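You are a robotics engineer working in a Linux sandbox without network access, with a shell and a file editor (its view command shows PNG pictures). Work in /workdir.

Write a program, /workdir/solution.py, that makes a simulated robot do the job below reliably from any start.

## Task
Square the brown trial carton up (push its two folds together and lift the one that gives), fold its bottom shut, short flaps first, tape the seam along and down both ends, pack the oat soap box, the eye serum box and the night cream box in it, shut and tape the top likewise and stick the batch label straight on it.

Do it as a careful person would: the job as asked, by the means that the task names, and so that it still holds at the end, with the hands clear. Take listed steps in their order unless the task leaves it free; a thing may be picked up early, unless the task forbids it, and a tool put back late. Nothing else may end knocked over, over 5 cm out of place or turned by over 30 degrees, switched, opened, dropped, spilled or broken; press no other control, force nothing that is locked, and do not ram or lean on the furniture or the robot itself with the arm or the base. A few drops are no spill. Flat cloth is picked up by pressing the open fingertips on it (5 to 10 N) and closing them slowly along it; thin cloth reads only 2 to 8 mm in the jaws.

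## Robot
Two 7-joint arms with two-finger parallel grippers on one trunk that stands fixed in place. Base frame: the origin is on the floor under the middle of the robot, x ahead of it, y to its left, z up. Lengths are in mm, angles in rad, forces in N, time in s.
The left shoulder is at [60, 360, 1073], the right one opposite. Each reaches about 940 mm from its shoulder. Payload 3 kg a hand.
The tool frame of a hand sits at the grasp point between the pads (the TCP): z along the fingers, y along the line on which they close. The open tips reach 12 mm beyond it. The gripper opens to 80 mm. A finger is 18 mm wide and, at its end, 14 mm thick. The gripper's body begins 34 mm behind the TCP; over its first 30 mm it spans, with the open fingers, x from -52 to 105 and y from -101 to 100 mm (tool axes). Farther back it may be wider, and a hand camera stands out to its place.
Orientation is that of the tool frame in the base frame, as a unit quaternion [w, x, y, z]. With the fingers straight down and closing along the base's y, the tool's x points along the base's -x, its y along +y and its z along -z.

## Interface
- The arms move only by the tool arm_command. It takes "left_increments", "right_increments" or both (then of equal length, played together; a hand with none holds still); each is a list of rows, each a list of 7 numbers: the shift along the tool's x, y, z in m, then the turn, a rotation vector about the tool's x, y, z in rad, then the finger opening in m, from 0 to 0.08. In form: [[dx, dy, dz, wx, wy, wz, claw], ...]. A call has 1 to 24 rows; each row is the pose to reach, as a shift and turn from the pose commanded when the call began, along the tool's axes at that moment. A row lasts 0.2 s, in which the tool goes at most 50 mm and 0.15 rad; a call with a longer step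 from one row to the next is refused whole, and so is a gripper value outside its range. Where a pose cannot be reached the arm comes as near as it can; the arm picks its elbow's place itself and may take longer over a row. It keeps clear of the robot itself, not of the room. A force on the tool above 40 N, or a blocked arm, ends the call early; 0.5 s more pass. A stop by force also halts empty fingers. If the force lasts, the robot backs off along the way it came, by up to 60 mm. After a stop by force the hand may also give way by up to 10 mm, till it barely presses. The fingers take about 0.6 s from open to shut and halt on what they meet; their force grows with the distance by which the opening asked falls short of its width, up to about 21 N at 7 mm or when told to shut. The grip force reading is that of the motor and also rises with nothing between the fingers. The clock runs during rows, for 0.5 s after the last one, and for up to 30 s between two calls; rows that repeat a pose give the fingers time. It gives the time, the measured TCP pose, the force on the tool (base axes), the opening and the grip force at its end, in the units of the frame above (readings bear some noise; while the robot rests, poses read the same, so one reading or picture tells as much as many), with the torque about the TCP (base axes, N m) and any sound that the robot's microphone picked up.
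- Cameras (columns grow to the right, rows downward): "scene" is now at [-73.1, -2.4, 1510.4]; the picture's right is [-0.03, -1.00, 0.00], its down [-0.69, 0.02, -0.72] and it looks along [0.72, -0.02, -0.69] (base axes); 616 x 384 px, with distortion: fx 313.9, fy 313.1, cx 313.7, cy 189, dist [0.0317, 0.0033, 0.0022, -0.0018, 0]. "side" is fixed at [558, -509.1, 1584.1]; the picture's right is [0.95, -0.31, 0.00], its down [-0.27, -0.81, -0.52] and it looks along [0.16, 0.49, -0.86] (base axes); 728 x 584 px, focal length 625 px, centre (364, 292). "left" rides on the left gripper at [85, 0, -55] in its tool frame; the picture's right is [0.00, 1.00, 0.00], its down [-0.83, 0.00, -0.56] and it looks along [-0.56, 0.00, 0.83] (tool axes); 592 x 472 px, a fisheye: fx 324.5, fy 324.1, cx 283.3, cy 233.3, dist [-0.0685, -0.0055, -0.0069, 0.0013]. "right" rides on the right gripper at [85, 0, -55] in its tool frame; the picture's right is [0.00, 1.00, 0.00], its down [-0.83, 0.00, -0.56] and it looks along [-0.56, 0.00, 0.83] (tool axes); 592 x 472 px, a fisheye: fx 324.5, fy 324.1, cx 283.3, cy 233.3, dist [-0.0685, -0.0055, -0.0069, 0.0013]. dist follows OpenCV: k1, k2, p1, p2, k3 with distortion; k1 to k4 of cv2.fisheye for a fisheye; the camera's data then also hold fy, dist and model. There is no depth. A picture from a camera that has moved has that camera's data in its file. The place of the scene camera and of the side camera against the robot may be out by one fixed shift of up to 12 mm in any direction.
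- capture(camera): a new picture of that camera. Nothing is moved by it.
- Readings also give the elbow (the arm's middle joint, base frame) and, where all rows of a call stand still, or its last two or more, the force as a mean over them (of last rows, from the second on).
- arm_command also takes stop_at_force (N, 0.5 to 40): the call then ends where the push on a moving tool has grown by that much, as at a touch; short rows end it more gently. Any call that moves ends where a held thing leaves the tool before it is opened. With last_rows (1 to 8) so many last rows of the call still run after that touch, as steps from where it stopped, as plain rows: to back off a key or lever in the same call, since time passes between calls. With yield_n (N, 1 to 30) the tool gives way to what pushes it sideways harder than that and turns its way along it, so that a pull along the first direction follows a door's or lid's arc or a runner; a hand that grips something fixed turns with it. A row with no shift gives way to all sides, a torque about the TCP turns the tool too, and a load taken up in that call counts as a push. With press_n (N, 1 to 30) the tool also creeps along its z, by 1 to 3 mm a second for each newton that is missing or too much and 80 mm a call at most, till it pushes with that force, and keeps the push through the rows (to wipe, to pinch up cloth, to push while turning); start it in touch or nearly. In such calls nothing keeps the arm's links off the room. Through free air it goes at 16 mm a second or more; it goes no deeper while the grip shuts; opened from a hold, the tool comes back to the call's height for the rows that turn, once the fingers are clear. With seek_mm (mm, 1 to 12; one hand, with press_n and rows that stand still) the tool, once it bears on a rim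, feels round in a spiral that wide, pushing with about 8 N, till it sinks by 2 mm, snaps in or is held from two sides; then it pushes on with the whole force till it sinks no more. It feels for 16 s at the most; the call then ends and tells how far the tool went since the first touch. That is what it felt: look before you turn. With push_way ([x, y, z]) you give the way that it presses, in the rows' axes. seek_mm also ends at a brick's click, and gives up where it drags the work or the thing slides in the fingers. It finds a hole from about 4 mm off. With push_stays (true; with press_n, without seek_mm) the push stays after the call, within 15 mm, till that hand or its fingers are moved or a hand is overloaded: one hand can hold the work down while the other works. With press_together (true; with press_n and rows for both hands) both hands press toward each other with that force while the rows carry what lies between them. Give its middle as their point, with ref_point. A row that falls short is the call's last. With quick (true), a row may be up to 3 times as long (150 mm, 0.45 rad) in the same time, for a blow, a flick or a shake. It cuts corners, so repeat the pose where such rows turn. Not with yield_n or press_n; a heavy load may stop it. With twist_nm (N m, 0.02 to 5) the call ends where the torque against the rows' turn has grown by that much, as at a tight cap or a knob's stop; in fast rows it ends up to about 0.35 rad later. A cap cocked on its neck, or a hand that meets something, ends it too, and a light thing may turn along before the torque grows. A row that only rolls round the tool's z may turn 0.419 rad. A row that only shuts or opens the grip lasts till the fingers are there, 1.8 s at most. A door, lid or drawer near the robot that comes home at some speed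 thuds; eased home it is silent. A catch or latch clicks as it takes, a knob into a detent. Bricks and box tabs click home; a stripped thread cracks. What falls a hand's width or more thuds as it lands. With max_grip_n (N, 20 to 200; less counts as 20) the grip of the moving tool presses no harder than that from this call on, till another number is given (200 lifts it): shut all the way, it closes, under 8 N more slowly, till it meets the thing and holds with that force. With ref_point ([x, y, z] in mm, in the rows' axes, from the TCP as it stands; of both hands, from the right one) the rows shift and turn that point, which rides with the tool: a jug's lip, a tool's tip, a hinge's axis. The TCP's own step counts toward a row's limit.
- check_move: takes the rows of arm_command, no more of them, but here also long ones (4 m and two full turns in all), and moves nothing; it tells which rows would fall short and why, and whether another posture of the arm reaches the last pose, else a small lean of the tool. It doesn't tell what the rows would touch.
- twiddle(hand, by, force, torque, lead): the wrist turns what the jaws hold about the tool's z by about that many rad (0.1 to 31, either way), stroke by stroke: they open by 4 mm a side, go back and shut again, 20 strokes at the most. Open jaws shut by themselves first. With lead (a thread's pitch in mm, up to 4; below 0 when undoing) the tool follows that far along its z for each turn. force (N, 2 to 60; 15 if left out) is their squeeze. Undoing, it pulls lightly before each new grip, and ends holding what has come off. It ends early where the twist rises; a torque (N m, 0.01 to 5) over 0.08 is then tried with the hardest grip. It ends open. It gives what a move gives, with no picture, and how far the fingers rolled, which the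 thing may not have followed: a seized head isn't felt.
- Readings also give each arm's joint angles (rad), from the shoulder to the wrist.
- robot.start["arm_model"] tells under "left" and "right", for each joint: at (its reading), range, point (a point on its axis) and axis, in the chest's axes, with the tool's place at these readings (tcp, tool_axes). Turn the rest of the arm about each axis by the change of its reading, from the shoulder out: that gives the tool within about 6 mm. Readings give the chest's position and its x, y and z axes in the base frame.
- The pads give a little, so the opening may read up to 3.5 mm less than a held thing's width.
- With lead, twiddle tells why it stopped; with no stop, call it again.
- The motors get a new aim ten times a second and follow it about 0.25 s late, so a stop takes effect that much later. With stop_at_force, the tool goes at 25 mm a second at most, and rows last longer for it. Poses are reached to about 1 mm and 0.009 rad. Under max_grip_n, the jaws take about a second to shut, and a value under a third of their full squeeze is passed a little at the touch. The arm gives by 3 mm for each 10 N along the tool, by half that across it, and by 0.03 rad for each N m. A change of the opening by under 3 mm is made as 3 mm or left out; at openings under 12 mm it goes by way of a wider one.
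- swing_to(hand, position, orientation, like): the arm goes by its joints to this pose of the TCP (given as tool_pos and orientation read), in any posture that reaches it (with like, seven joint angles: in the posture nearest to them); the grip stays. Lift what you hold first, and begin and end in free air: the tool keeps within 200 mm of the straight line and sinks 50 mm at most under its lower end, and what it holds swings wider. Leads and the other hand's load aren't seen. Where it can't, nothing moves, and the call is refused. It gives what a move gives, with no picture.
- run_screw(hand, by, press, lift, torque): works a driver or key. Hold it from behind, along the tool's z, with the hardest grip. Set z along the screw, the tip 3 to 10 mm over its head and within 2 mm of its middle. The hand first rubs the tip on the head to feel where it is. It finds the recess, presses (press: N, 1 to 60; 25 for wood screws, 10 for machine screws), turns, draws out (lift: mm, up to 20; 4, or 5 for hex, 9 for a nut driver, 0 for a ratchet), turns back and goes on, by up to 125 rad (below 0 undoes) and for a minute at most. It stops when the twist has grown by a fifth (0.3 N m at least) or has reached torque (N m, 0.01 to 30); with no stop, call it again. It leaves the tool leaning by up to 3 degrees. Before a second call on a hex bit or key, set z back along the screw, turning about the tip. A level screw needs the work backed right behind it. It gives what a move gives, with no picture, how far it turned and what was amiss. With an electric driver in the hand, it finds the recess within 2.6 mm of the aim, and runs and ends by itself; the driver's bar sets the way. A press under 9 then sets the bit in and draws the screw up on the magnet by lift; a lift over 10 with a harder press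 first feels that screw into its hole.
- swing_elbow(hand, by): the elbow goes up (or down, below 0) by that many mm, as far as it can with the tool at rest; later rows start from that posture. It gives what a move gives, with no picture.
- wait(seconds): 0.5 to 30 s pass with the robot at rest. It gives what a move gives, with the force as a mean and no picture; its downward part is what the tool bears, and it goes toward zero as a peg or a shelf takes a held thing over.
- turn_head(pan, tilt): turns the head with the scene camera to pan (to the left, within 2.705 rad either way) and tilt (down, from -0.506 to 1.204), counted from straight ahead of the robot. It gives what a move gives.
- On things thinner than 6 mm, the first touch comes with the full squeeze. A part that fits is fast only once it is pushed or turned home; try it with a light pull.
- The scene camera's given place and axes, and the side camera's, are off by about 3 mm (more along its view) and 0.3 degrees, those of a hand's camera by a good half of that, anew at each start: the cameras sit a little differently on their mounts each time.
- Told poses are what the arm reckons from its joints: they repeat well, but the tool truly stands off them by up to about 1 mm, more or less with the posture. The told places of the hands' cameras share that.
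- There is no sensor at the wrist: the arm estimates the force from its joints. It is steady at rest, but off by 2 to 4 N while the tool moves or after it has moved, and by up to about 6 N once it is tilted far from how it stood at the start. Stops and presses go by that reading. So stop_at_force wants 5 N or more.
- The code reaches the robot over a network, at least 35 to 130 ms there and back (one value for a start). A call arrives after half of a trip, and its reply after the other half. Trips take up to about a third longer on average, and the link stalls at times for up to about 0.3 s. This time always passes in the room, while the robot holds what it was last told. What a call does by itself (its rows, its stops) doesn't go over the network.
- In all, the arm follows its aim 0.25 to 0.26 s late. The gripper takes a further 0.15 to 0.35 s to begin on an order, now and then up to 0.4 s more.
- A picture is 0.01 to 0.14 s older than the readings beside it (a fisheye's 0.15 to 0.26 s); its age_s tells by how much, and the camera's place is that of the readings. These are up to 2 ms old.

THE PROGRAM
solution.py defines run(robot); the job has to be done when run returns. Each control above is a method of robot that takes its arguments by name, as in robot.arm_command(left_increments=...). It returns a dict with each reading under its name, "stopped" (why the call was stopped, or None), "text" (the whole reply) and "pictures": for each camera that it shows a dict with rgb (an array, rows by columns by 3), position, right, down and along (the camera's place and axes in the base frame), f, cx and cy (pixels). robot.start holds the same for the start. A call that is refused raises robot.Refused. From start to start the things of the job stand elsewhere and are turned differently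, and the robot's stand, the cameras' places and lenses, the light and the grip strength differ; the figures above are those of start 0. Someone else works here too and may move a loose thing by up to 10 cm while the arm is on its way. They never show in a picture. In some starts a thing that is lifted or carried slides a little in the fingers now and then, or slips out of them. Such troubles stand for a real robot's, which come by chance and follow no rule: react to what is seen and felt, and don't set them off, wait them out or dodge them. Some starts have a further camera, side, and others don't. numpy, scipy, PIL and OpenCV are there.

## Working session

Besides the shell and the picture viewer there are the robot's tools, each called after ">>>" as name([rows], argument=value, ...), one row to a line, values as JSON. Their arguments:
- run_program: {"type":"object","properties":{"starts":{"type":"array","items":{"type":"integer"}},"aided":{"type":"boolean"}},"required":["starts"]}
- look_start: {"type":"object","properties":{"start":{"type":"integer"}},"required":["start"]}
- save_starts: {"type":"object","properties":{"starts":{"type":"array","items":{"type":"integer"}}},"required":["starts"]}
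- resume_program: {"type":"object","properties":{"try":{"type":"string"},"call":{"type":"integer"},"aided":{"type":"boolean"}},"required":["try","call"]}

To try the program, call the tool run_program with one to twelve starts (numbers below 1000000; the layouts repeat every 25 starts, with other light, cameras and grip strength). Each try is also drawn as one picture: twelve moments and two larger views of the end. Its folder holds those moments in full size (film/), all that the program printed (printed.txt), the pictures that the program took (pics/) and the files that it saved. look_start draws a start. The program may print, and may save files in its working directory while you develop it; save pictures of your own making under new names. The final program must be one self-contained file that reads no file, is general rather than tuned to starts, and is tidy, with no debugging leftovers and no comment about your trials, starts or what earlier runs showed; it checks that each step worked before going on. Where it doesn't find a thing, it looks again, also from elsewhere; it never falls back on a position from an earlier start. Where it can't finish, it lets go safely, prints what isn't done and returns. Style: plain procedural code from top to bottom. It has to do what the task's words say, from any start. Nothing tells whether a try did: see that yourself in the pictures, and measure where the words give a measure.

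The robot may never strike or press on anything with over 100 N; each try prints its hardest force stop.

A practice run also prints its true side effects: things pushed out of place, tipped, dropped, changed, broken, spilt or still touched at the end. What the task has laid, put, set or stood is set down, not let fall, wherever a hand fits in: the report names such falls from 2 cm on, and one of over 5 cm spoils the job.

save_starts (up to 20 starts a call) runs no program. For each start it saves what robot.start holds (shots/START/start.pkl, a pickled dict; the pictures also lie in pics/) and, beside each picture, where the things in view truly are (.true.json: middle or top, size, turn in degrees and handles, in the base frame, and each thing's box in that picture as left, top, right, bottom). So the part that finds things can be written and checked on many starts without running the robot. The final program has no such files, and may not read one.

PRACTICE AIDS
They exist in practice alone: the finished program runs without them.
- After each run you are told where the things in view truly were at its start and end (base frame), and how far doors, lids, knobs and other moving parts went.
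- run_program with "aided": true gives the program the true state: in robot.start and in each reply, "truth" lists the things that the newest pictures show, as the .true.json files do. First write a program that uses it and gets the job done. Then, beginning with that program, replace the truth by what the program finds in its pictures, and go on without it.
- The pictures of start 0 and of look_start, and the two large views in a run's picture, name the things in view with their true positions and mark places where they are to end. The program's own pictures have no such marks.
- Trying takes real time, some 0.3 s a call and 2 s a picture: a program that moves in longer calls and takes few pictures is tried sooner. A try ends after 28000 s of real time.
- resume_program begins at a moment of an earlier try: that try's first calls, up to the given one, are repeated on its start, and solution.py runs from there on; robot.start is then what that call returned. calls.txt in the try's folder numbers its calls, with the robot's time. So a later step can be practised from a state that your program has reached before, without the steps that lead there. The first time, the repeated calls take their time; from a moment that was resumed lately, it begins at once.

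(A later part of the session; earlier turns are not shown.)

```bash
cd /workdir/src; ls -la; wc -l *.py; cat a_motion.py
```

```text
total 112
drwxr-xr-x 2 agent agent  4096 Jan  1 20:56 .
drwxr-xr-x 9 agent agent  4096 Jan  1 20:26 ..
-rw-r--r-- 1 agent agent 10879 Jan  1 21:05 a_motion.py
-rw-r--r-- 1 agent agent  2993 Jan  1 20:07 arms.py
-rw-r--r-- 1 agent agent 16722 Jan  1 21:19 b_vision.py
-rw-r--r-- 1 agent agent  6341 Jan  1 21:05 c_boxes.py
-rw-r--r-- 1 agent agent 15557 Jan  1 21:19 d_erect.py
-rw-r--r-- 1 agent agent  8364 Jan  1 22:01 e_tape.py
-rw-r--r-- 1 agent agent  1571 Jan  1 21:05 f_pack.py
-rw-r--r-- 1 agent agent  2518 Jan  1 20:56 g_label.py
-rwxr-xr-x 1 agent agent  1215 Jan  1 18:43 mk.py
-rw-r--r-- 1 agent agent  1799 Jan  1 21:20 off.py
-rw-r--r-- 1 agent agent  4944 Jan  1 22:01 overlay.py
-rw-r--r-- 1 agent agent   112 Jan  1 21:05 trace.txt
-rw-r--r-- 1 agent agent  2805 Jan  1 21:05 z_run.py
  272 a_motion.py
   52 arms.py
  324 b_vision.py
  148 c_boxes.py
  342 d_erect.py
  205 e_tape.py
   41 f_pack.py
   58 g_label.py
   21 mk.py
   33 off.py
   91 overlay.py
   67 z_run.py
 1654 total
"""Erects, tapes, packs, shuts and labels a carton with two arms.

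Lengths are in mm and angles in degrees, in the base frame. A pose is (position, rotation matrix).
A step that cannot be finished raises RuntimeError; run() then lets go and says what is left.
"""
import itertools
import re

import cv2
import numpy as np
from scipy.spatial.transform import Rotation

HANDS = ("left", "right")
X, Y, UP = np.eye(3)
TABLE = 730.0
TIP = 12.6                        # from the TCP to the ends of the fingers
LENGTH, WIDTH = 223.0, 153.0      # the carton, from the middle of a wall to that of the opposite one
WALL, FLAP, CARD = 101.0, 75.0, 3.0
END = (LENGTH + CARD) / 2         # from its middle to the outside of an end wall
FLAT = 372.0                      # the flat carton, from fold to fold
FEEDER_TOP = TABLE + 75
ROLLER = np.array([-191.5, -32.5, -16.4])      # the middle of the tape gun's roller, in the axes of the hand that holds it
SAG = 1.5                         # how far the gun's weight turns that hand when the gun is level
LABEL_OUT = -35.0                 # from the seam to the middle of the label
BOXES = {"oat soap box": ("orange", (80.0, 52.0, 30.0)),
         "eye serum box": ("teal", (100.0, 34.0, 34.0)),
         "night cream box": ("purple", (52.0, 52.0, 40.0))}
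# How a box is packed: its side of the seam, how far from the seam its middle and the TCP go, the tilt of the hand
# and the height at which its foot is let go.
STOWED = {"oat soap box": (1, 32.0, 24.0, -30.0, TABLE + 4),
          "night cream box": (-1, 45.0, 28.0, -27.0, TABLE + 9),
          "eye serum box": (1, 20.0, 20.0, -30.0, TABLE + 43)}
PARKED = {"oat soap box": 65.0, "night cream box": 155.0, "eye serum box": 255.0}      # from the table's front edge
BOTTOM_UP, UPRIGHT = 907.5, 834.0      # the height of the long flaps' hinges as the carton stands
SPREAD, FOLDED = -41.0, 44.0           # the angles to which the long flaps spring back
ELBOW_OUT = [-1.9, 0.83, 1.97, 2.27, -0.77, 1.36, 0.45]      # joint angles of an arm at rest
ELBOW_UP = [-0.15, -0.24, 0.0, 2.32, 0.0, 1.07, -0.15]

S = {}                            # the robot, its last reply, the poses and openings last asked, what is known


# ---------------------------------------------------------------- geometry

def vec(*numbers):
    return np.array(numbers, float)


def unit(v):
    return np.asarray(v, float) / np.linalg.norm(v)


def sin(degrees):
    return np.sin(np.radians(degrees))


def cos(degrees):
    return np.cos(np.radians(degrees))


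def wrap(degrees, period=360.0):
    return (degrees + period / 2) % period - period / 2


def heading(degrees):
    return vec(cos(degrees), sin(degrees), 0)


def azimuth(v):
    return np.degrees(np.arctan2(v[1], v[0]))


def level(p, z):
    return vec(p[0], p[1], z)


def turned(axis, degrees):
    return Rotation.from_rotvec(unit(axis) * np.radians(degrees)).as_matrix()


def axes(z, x):
    """Tool orientation with the fingers along z and the camera on the side of x."""
    z = unit(z)
    x = unit(x - z * np.dot(x, z))
    return np.column_stack([x, np.cross(z, x), z])


def facing(way, tilt=0.0):
    """Fingers down and the camera toward the azimuth way; the wrist leans that way by tilt."""
    return axes(-UP * cos(tilt) - heading(way) * sin(tilt), heading(way))


def by_tip(p, r):
    """The pose that has the ends of the fingers at p."""
    return p - TIP * r[:, 2], r


def shoulder(hand):
    return S["chest"] + vec(60, 360 if hand == "left" else -360, 0)


def in_reach(hand, pose):
    back = shoulder(hand) - (pose[0] - 207 * pose[1][:, 2])
    along = back @ pose[1][:, 2]
    return np.hypot(along, np.sqrt(back @ back - along ** 2) - 88) < 703


def roll_of(hand, pose):
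    """How far the wrist is rolled from the middle of its range."""
    lean = Rotation.align_vectors([-UP], [pose[1][:, 2]])[0].as_matrix()
    middle = azimuth(pose[0] - shoulder(hand)) + (135 if hand == "left" else 225)
    return wrap(azimuth(lean @ pose[1][:, 0]) - middle), middle, Rotation.from_matrix(lean.T).as_rotvec()


def can_take(hand, pose):
    return in_reach(hand, pose) and abs(roll_of(hand, pose)[0]) < 155


def drawn_back(pose, by):
    return pose[0] - by * pose[1][:, 2], pose[1]


def lattice(x0, x1, y0, y1, z0, z1):
    lines = [np.linspace(a, b, 2 + int(abs(b - a) / 14)) for a, b in ((x0, x1), (y0, y1), (z0, z1))]
    return np.stack(np.meshgrid(*lines), -1).reshape(-1, 3)


def hand_points(pose, opening):
    """Points that fill a hand: its body, the block behind it, the camera, the flange and the fingers."""
    parts = [(-20, 20, -101, 101, -105, -34), (-53, -30, -16, 16, -82, -44), (76, 111, -13, 13, -80, -48),
             (-44, 44, -44, 44, -150, -110)]
    for side in (-1, 1):
        parts += [(-9, 9, side * opening / 2, side * (opening / 2 + 14), -8, TIP),
                  (-9, 9, side * opening / 2, side * (opening / 2 + 27), -34, -15)]
    return pose[0] + np.vstack([lattice(*part) for part in parts]) @ pose[1].T


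def room(points, blocks):
    """How far points stay from upright blocks, each given as (middle of its foot, azimuth, size)."""
    return min([(np.abs((points - p - UP * size[2] / 2) @ turned(UP, yaw)) - vec(*size) / 2).max(1).min()
                for p, yaw, size in blocks], default=np.inf)


# ---------------------------------------------------------------- moving

def measured(hand):
    w, x, y, z = S["last"][hand + "_orientation"]
    return vec(*S["last"][hand + "_tool_pos"]), Rotation.from_quat([x, y, z, w]).as_matrix()


def force(hand):
    return vec(*S["last"][hand + "_wrist_force"])


def gap(hand):
    return S["last"][hand + "_finger_gap"]


def need(good, trouble):
    if not good:
        raise RuntimeError(trouble)


def blend(a, b, t):
    turn = Rotation.from_matrix(a[1].T @ b[1]).as_rotvec()
    return a[0] + (b[0] - a[0]) * t, a[1] @ Rotation.from_rotvec(turn * t).as_matrix()


def rows_for(paths, step, turn):
    """Cuts each hand's list of poses into the same number of short steps."""
    dense = {hand: [] for hand in paths}
    at = {hand: S["aim"][hand] for hand in paths}
    for k in range(max(map(len, paths.values()))):
        goal = {hand: path[min(k, len(path) - 1)] for hand, path in paths.items()}
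        count = max(max(np.linalg.norm(goal[hand][0] - at[hand][0]) / step,
                        Rotation.from_matrix(at[hand][1].T @ goal[hand][1]).magnitude() / turn) for hand in paths)
        count = max(1, int(np.ceil(count - 1e-6)))
        for hand in paths:
            dense[hand] += [blend(at[hand], goal[hand], (i + 1) / count) for i in range(count)]
        at = goal
    return dense


def attempt(paths, step=40.0, turn=0.13, claw=None, **options):
    """Moves hands through lists of poses, in step with each other. Returns why they stopped early, or None."""
    if claw is not None:
        S["claw"].update({hand: float(np.clip(claw, 0, 80)) for hand in paths})
    dense = rows_for(paths, step, turn)
    for first in range(0, len(next(iter(dense.values()))), 24):
        part = {hand: [S["aim"][hand]] + poses[first:first + 24] for hand, poses in dense.items()}
        rows = {hand + "_increments": [
            [*map(float, poses[0][1].T @ (p - poses[0][0]) / 1000),
             *map(float, Rotation.from_matrix(poses[0][1].T @ r).as_rotvec()), S["claw"][hand] / 1000]
            for p, r in poses[1:]] for hand, poses in part.items()}
        S["last"] = S["robot"].arm_command(**rows, **options)
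        S["sounds"] += re.findall(r"\w+", " ".join(re.findall(r"heard:(.*)", S["last"]["text"])))
        why = S["last"]["stopped"] or ("out of reach" if "out of reach" in S["last"]["text"] else None)
        for hand, poses in part.items():
            if why and "lies on the row's line" in why:
                row = int(re.search(r"row (\d+)", why).group(1))
                near = poses[max(0, row - 3):row + 1]
                fine = [blend(a, b, t) for a, b in zip(near, near[1:]) for t in np.linspace(0, 1, 41)]
                S["aim"][hand] = min(fine, key=lambda pose: np.linalg.norm(pose[0] - measured(hand)[0]))
            else:
                S["aim"][hand] = measured(hand) if why or "press_n" in options else poses[-1]
        if why:
            for hand in HANDS:
                if hand not in paths and "force" in why:
                    S["aim"][hand] = measured(hand)
            return why
    return None


def follow(paths, **options):
    why = attempt(paths, **options)
    need(why is None, f"a move was stopped ({why})")


def move(hand, p=None, r=None, **options):
    aim = S["aim"][hand]
    follow({hand: [(aim[0] if p is None else p, aim[1] if r is None else r)]}, **options)


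def shift(hand, by, **options):
    move(hand, S["aim"][hand][0] + by, **options)


def both(pairs, **options):
    """Moves the two hands through a list of (left pose, right pose)."""
    follow({"left": [pair[0] for pair in pairs], "right": [pair[1] for pair in pairs]}, **options)


def feel(hand, p, newtons=6.0):
    """Moves slowly toward p. Tells whether the hand met something on the way."""
    why = attempt({hand: [(p, S["aim"][hand][1])]}, step=5, stop_at_force=newtons)
    need(why is None or "force" in why, f"a move was stopped ({why})")
    return why is not None


def pause(seconds):
    S["last"] = S["robot"].wait(seconds=seconds)


def route(hand, pose, height):
    """Poses that lead up to a height, across and down to a pose, rolling the wrist the way that it can go."""
    start = S["aim"][hand]
    ends = [(level(p, max(p[2], height)), r) for p, r in (start, pose)]
    (roll0, middle0, lean0), (roll1, middle1, lean1) = roll_of(hand, ends[0]), roll_of(hand, ends[1])
    way0, way1 = middle0 + roll0, middle1 + roll1
    across = [(ends[0][0] + (ends[1][0] - ends[0][0]) * t,
               Rotation.from_rotvec(lean0 + (lean1 - lean0) * t).as_matrix() @ facing(way0 + (way1 - way0) * t))
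              for t in (0.25, 0.5, 0.75)]
    for k, (p, r) in enumerate(across):
        while not in_reach(hand, (p, r)):
            p = p + 10 * unit(shoulder(hand) - p) * [1, 1, 0]
        across[k] = p, r
    return [ends[0], *across, ends[1], pose]


def travel(hand, pose, height, **options):
    follow({hand: route(hand, pose, height)}, **options)


def travel_both(pair, height, **options):
    follow({hand: route(hand, pose, height) for hand, pose in zip(HANDS, pair)}, **options)


def rest(*hands, posture=ELBOW_UP):
    """Takes hands out of the way and brings their arms back to the same posture each time."""
    poses = {hand: (vec(520, 430 if hand == "left" else -430, 1080), facing(180)) for hand in hands}
    follow({hand: route(hand, pose, 1050) for hand, pose in poses.items()})
    for hand, (p, _) in poses.items():
        S["last"] = S["robot"].swing_to(hand=hand, position=p.tolist(), orientation=[0.0, 0.0, 1.0, 0.0], like=posture)
```

```bash
cd /workdir/src; cat b_vision.py
```

```text
# ---------------------------------------------------------------- seeing

def project(picture, points):
    """Pixel places (column, row) of points, and whether they lie in the picture."""
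    d = points - picture["position"]
    x, y, z = d @ picture["right"], d @ picture["down"], d @ picture["along"]
    k = picture.get("dist", np.zeros(5))
    if picture.get("model") == "fisheye":
        r = np.maximum(np.hypot(x, y), 1e-9)
        a = np.minimum(np.arctan2(r, z), 1.4)
        scale = a * (1 + k[0] * a**2 + k[1] * a**4 + k[2] * a**6 + k[3] * a**8) / r
        u, v = x * scale, y * scale
        clear = (a < 0.93) & (v < 0.24)      # inside the lens's circle and above the hand's own fingers
    else:
        x, y = np.clip(x / np.maximum(z, 1e-3), -3, 3), np.clip(y / np.maximum(z, 1e-3), -3, 3)
        r2 = x * x + y * y
        scale = 1 + k[0] * r2 + k[1] * r2**2 + k[4] * r2**3
        u = x * scale + 2 * k[2] * x * y + k[3] * (r2 + 2 * x * x)
        v = y * scale + k[2] * (r2 + 2 * y * y) + 2 * k[3] * x * y
        clear = z > 0
    column, row = picture["f"] * u + picture["cx"], picture.get("fy", picture["f"]) * v + picture["cy"]
    rows, columns = picture["rgb"].shape[:2]
    return column, row, clear & (column >= 1) & (column < columns - 2) & (row >= 1) & (row < rows - 2)


def colours_at(picture, points):
    column, row, seen = project(picture, points)
    return cv2.remap(picture["rgb"], column.astype(np.float32), row.astype(np.float32), cv2.INTER_LINEAR), seen


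def snapshot(camera):
    """A new picture, with the colour that the grey table has in it."""
    if camera != "scene":
        pause(0.5)
    picture = dict(S["robot"].capture(camera=camera)["pictures"][camera])
    if camera == "right":
        picture["position"] = picture["position"] - S["aim"]["right"][1] @ S["camera error"]
    return with_grey(picture)


def with_grey(picture):
    xs, ys = np.meshgrid(np.arange(610, 900, 4.0), np.arange(-550, 850, 4.0))
    rgb, seen = colours_at(picture, np.dstack([xs, ys, np.full_like(xs, TABLE)]))
    rgb = rgb[seen & (rgb.min(2) > 70)].astype(float)
    tint = 1 - rgb.min(1) / rgb.max(1)
    dull = rgb[tint <= np.percentile(tint, 10) + 0.08] if len(rgb) > 200 else np.full((1, 3), 150.0)
    picture["grey"] = np.median(dull, axis=0)
    return picture


def chart(picture, origin, across, along, size, grain):
    """The picture redrawn on a plane round origin: columns run across, rows along, grain mm to a cell."""
    us, vs = [np.arange(-half, half + grain / 2, grain) for half in size]
    points = origin + us[None, :, None] * across + vs[:, None, None] * along
    rgb, seen = colours_at(picture, points)
    rgb = (cv2.GaussianBlur(rgb.astype(np.float32), (0, 0), 0.8) + 4) / (picture["grey"] + 4)
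    return {"eye": vec(*picture["position"]), "points": points, "seen": seen, "grain": grain, "across": across,
            "along": along, "light": rgb.mean(2), "red": np.log(rgb[..., 0] / rgb[..., 1]),
            "yellow": np.log(rgb[..., 1] / rgb[..., 2])}


def from_above(picture, middle, size, grain, z=TABLE):
    """A chart of the level plane z, round the place where middle shows against that plane."""
    eye = vec(*picture["position"])
    return chart(picture, eye + (middle - eye) * (z - eye[2]) / (middle[2] - eye[2]), X, Y, size, grain)


def tinted(view, colour):
    red, yellow, lit = view["red"], view["yellow"], view["seen"] & (view["light"] > 0.16)
    return lit & {"brown": (red * 0.5 + yellow * 0.87 > 0.22) & (yellow > 0.15) & (red > 0.05),
                  "orange": (red > 0.2) & (red - 0.5 * yellow > 0.1) & (yellow > 0.08),
                  "teal": (red < -0.2) & (yellow > 0.3 * red),
                  "purple": (yellow < -0.17) & (red > 0.06),
                  "blue": (yellow < -0.12) & (red < -0.07) & (yellow < 0.45 * red),
                  "pale": (np.hypot(red, yellow) > 0.09) & (view["light"] > 1.05),
                  "grey": np.hypot(red, yellow) < 0.15,
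                  "white": (np.hypot(red, yellow) < 0.2) & (view["light"] > 1.2)}[colour]


def patches(view, mask, join=0.0, least=100.0):
    """The parts of a mask, largest first; those less than join apart count as one."""
    mask = cv2.morphologyEx(mask.astype(np.uint8), cv2.MORPH_OPEN, np.ones((2, 2), np.uint8))
    size = 2 * int(join / view["grain"] / 2) + 1
    count, labels = cv2.connectedComponents(
        cv2.dilate(mask, cv2.getStructuringElement(cv2.MORPH_ELLIPSE, (size, size))))
    areas = np.bincount(labels[mask > 0], minlength=count) * view["grain"] ** 2
    return [(labels == k) & (mask > 0) for k in np.argsort(-areas) if k and areas[k] >= least]


def filled(mask):
    """The convex outline of a mask, filled."""
    hull = cv2.convexHull(cv2.findNonZero(mask.astype(np.uint8)))
    return cv2.fillConvexPoly(np.zeros(mask.shape, np.uint8), hull, 1) > 0


def raised(view, point, z):
    """Where the line of sight through a point of a chart passes the height z."""
    return view["eye"] + (point - view["eye"]) * (z - view["eye"][2]) / (point[2] - view["eye"][2])


def shadow(view, parts):
    """The cells of a chart that convex parts, each given by its corners, would hide."""
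    eye, corner = view["eye"], view["points"][0, 0]
    normal = np.cross(view["across"], view["along"])
    image = np.zeros(view["seen"].shape, np.uint8)
    for part in parts:
        d = part - eye
        d = eye - corner + d * ((corner - eye) @ normal / (d @ normal))[:, None]
        cells = np.clip(np.column_stack([d @ view["across"], d @ view["along"]]) / view["grain"], -9000, 9000)
        cv2.fillConvexPoly(image, cv2.convexHull(np.round(cells * 16).astype(np.int32)), 255, cv2.LINE_AA, 4)
    return cv2.erode(image, np.ones((3, 3), np.uint8)) / np.float32(510) + image / np.float32(510)


def fit(view, mask, trusted, shape, guess, blurs=(12, 5, 2)):
    """The numbers for which shape(*numbers) best covers a mask, and the share of the two that then agrees."""
    numbers, target = vec(*guess), mask.astype(np.float32)
    for blur in blurs:
        def misfit(values):
            return cv2.GaussianBlur((shadow(view, shape(*values)) - target) * trusted, (0, 0),
                                    blur / view["grain"])[::2, ::2].ravel()
        for _ in range(8):
            now = misfit(numbers)
            slopes = np.column_stack([(misfit(numbers + d) - now) / 0.7 for d in 0.7 * np.eye(len(numbers))])
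            change = -np.linalg.solve(slopes.T @ slopes + 1e-3 * np.eye(len(numbers)), slopes.T @ now)
            numbers += change / max(1.0, np.abs(change).max() / (2 * blur))
            if np.abs(change).max() < 0.04 * blur:
                break
    drawn = shadow(view, shape(*numbers)) > 0.5
    return numbers, (drawn & mask & trusted).sum() / max(1, ((drawn | mask) & trusted).sum())


def block(x, y, yaw, size, bottom=TABLE):
    """The corners of an upright block."""
    return np.array([vec(x, y, bottom + c * size[2]) + heading(yaw) * a * size[0] + heading(yaw + 90) * b * size[1]
                     for a in (-0.5, 0.5) for b in (-0.5, 0.5) for c in (0, 1)])


def over_table(view, margin=8.0):
    points = view["points"]
    return view["seen"] & (points[..., 0] > S["front"] + margin) & (points[..., 1] > S["edge"] + margin)


def look_down(hand, p, height, way=180.0):
    """A picture of the hand's camera from above p, or from as near to there as the arm reaches."""
    pose = level(p, height), facing(way)
    while not in_reach(hand, pose):
        pose = pose[0] + 10 * unit(shoulder(hand) - pose[0]) * [1, 1, 0], pose[1]
    travel(hand, pose, height)
    return snapshot(hand)


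def overview(picture):
    return chart(picture, vec(760, 150, TABLE), X, Y, (300, 800), 3.0)


def table_edges(picture):
    """The x of the table's front edge and the y of its right edge."""
    view = overview(picture)
    bare = tinted(view, "grey") & (view["light"] > 0.6)
    xs, ys = view["points"][0, :, 0], view["points"][:, 0, 1]
    rise = np.cumsum(bare[(ys > -330) & (ys < 620)].mean(0)[::-1] - 0.22)[::-1]
    front = xs[np.argmax(rise)]
    rise = np.cumsum(bare[ys < 0][:, (xs > front + 20) & (xs < front + 300)].mean(1)[::-1] - 0.4)[::-1]
    return front, ys[np.argmax(rise)]


def spot_box(picture, name):
    """Roughly where a box lies, from a picture of the whole table; None if it does not show."""
    colour, size = BOXES[name]
    view = overview(picture)
    mask = tinted(view, colour) & over_table(view, -10) & (view["points"][..., 0] < 990)
    found = [raised(view, view["points"][part].mean(0), TABLE + 0.8 * size[2]) for part in patches(view, mask, 30, 400)]
    found = [p for p in found if p[1] < S["edge"] + 750]
    return found[0] if found else None


def locate_box(picture, name, near):
    """A box as (middle of its foot, azimuth of its length, size as it lies); None if it does not show in full."""
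    colour, (length, width, height) = BOXES[name]
    view = from_above(picture, level(near, TABLE + height), (200, 200), 1.25)
    found = patches(view, tinted(view, colour) & over_table(view, -30), 36, 300)
    if not found:
        return None
    parts = cv2.connectedComponents((found[0] | tinted(view, "pale")).astype(np.uint8))[1]
    mask = filled(np.isin(parts, parts[found[0]]))
    middle = raised(view, view["points"][mask].mean(0), TABLE + height / 2)
    (_, _), (a, b), slant = cv2.minAreaRect(cv2.findNonZero(mask.astype(np.uint8)))
    tries = []
    for size, doubt in (((length, width, height), 0.0), ((length, height, width), 0.03)):
        for more in (0, 45, 90, 135) if length == width else (90 * (a < b),):
            (x, y, yaw), share = fit(view, mask, view["seen"], lambda x, y, yaw: [block(x, y, yaw, size)],
                                     (*middle[:2], slant + more), (5, 2))
            if view["seen"][shadow(view, [block(x, y, yaw, size)]) > 0.5].mean() > 0.9:
                tries.append((share - doubt, (vec(x, y, TABLE), yaw, size)))
        if tries and max(share for share, _ in tries) > 0.9:
            break
    share, box = max(tries, key=lambda result: result[0], default=(0, None))
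    return box if share > 0.8 else None


def carton_mask(view, near, within):
    """The brown patch that is the carton, with its holes and slits closed."""
    around = np.linalg.norm(view["points"][..., :2] - near[:2], axis=2) < within
    brown = (tinted(view, "brown") & over_table(view) & around).astype(np.uint8)
    size = 2 * int(4 / view["grain"]) + 1
    brown = cv2.morphologyEx(brown, cv2.MORPH_CLOSE, np.ones((size, size), np.uint8))
    found = patches(view, brown, 0, 8000)
    if not found:
        return None
    outline = cv2.findContours(found[0].astype(np.uint8), cv2.RETR_EXTERNAL, cv2.CHAIN_APPROX_SIMPLE)[0]
    return cv2.drawContours(np.zeros(brown.shape, np.uint8), outline, -1, 1, -1) > 0


def locate_flat(picture):
    """The middle of the flat carton and the azimuth from its right fold to its left; None if it does not show."""
    view = overview(picture)
    mask = carton_mask(view, vec(720, S["edge"] + 550), 520)
    if mask is None:
        return None
    middle = view["points"][mask].mean(0)
    slant = wrap(cv2.minAreaRect(cv2.findNonZero(mask.astype(np.uint8)))[2], 90) + 90
    view = chart(picture, middle, X, Y, (230, 260), 2.0)
    mask = carton_mask(view, middle, 260)
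    if mask is None:
        return None
    size = (FLAT, WALL + 2 * FLAP - 1, 8)
    (x, y, yaw), share = fit(view, mask, over_table(view), lambda x, y, yaw: [block(x, y, yaw, size)],
                             (*middle[:2], slant))
    return (vec(x, y, TABLE), yaw) if share > 0.9 else None


def look_from(hand, eye, way=0.0, tilt=-21.0):
    """A picture taken with the hand's camera at eye; by default it looks straight down."""
    r = facing(way, tilt)
    pose = eye - r @ vec(85, 0, -55), r
    travel(hand, pose, max(pose[0][2] - 60, S["clear"]))
    return snapshot(hand)


def fit_carton(picture, corners, guess):
    """Fits the outline of corners(x, y, ...) to that of the carton against the bare table. None if it does not fit."""
    view = chart(picture, vec(720, guess[1], TABLE), X, Y, (180, 380), 1.6)
    trusted = over_table(view, 14) & (view["points"][..., 0] < 872) & (view["points"][..., 1] > S["edge"] + 115)
    found = patches(view, tinted(view, "brown") & trusted, 8, 8000)
    if not found:
        return None
    numbers, share = fit(view, filled(found[0]), trusted, lambda *values: [corners(*values)], guess, (24, 10, 4, 2))
    print("    fit", numbers, round(share, 3)); said()  #DEV
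    return numbers if share > 0.96 else None


def lying_tube(x, y, yaw, angle):
    """The corners of the open carton on its side, its end walls at an angle to the table."""
    lean = (WIDTH * cos(angle) / 2) * heading(yaw)
    bottom = block(x, y, yaw, (LENGTH + CARD - 1, WALL + 2 * FLAP - 4, 0))
    return np.vstack([bottom + lean, bottom - lean + UP * (WIDTH * sin(angle) + CARD)])


def lying_carton(x, y, yaw):
    """The corners of the carton on its side, with its bottom shut and its open top toward the robot."""
    return block(*(vec(x, y, 0) + (FLAP - CARD) / 2 * heading(yaw + 90))[:2], yaw,
                 (LENGTH + CARD, WALL + FLAP + 1, WIDTH + CARD))


def standing_carton(x, y, yaw, hinge, long=0.0, short=0.0):
    """The corners of the carton on one end, with the long and short flaps at its other end bent in by these angles."""
    return np.vstack([block(x, y, yaw, (LENGTH + CARD, WIDTH + CARD, hinge - TABLE)),
                      block(x, y, yaw, (LENGTH - 1, WIDTH + CARD - 2 * FLAP * sin(long), 0), hinge + FLAP * cos(long)),
                      block(x, y, yaw, (LENGTH + CARD - 2 * FLAP * sin(short), WIDTH - 5, 0), hinge - 4 + FLAP * cos(short))])


def blue_parts(x, y, yaw):
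    """The corners of the tape gun's handle and hub; (x, y) is where the hand takes the handle."""
    hub = vec(x, y, TABLE + 55) + 88 * heading(yaw) + 25.5 * heading(yaw + 90)
    return [block(*(vec(x, y, 0) - 37 * heading(yaw))[:2], yaw, (127, 21, 30), TABLE + 16),
            np.array([hub + 36 * heading(way) for way in range(0, 360, 20)])]


def locate_gun(picture, least=0.8):
    """Where the tape gun's handle is to be taken, and its azimuth toward the roll; None if it does not show."""
    view = chart(picture, vec(750, S["edge"] + 980, TABLE + 50), X, Y, (260, 280), 1.25)
    mask = tinted(view, "blue")
    parts = [filled(part) for part in patches(view, mask, 4, 1500)[:4]]
    for hub, handle in itertools.permutations(parts, 2):
        p, q = view["points"][hub].mean(0), view["points"][handle].mean(0)
        stretch = [max(size) / min(size) for size in (cv2.minAreaRect(cv2.findNonZero(part.astype(np.uint8)))[1]
                                                      for part in (hub, handle))]
        if stretch[0] < 1.6 < stretch[1] and 100 < np.linalg.norm(p - q) < 160:
            yaw = azimuth(p - q) - 11.5
            (x, y, yaw), share = fit(view, hub | handle, view["seen"], blue_parts,
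                                     (*(q + 37 * heading(yaw))[:2], yaw), (5, 2))
            print("    gun", vec(x, y, yaw), round(share, 2), true("blue tape gun"))  #DEV
            if share > least:
                return vec(x, y, TABLE), yaw
    return None


def white_oblong(view, size):
    """The middle and the azimuth, to within half a turn, of a white oblong in a level chart; None if there is none."""
    for part in patches(view, tinted(view, "white"), 0, 2000)[:4]:
        outline = cv2.findContours(part.astype(np.uint8), cv2.RETR_EXTERNAL, cv2.CHAIN_APPROX_SIMPLE)[0]
        solid = cv2.drawContours(np.zeros(part.shape, np.uint8), outline, -1, 1, -1)
        mask = cv2.morphologyEx(solid, cv2.MORPH_OPEN, cv2.getStructuringElement(cv2.MORPH_ELLIPSE, (13, 13))) > 0
        if mask.any():
            _, (a, b), slant = cv2.minAreaRect(cv2.findNonZero(mask.astype(np.uint8)))
            middle = view["points"][filled(mask)].mean(0)
            (x, y, yaw), share = fit(view, filled(mask), view["seen"], lambda x, y, yaw: [block(x, y, yaw, size, middle[2])],
                                     (*middle[:2], slant + 90 * (a < b)), (4, 2))
            print("    white", vec(x, y, yaw), round(share, 2), true("batch label"))  #DEV
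            if share > 0.85:
                return vec(x, y, middle[2]), yaw
    return None


def locate_label(picture):
    """The middle of the label on its feeder and the azimuth from its free end inward; None if it does not show."""
    view = chart(picture, vec(700, S["edge"] + 870, FEEDER_TOP), X, Y, (220, 220), 1.0)
    found = white_oblong(view, (100, 76, 0))
    if found is None:
        return None
    yaw = wrap(found[1], 180)
    return found[0] + 6 * heading(yaw), yaw
```

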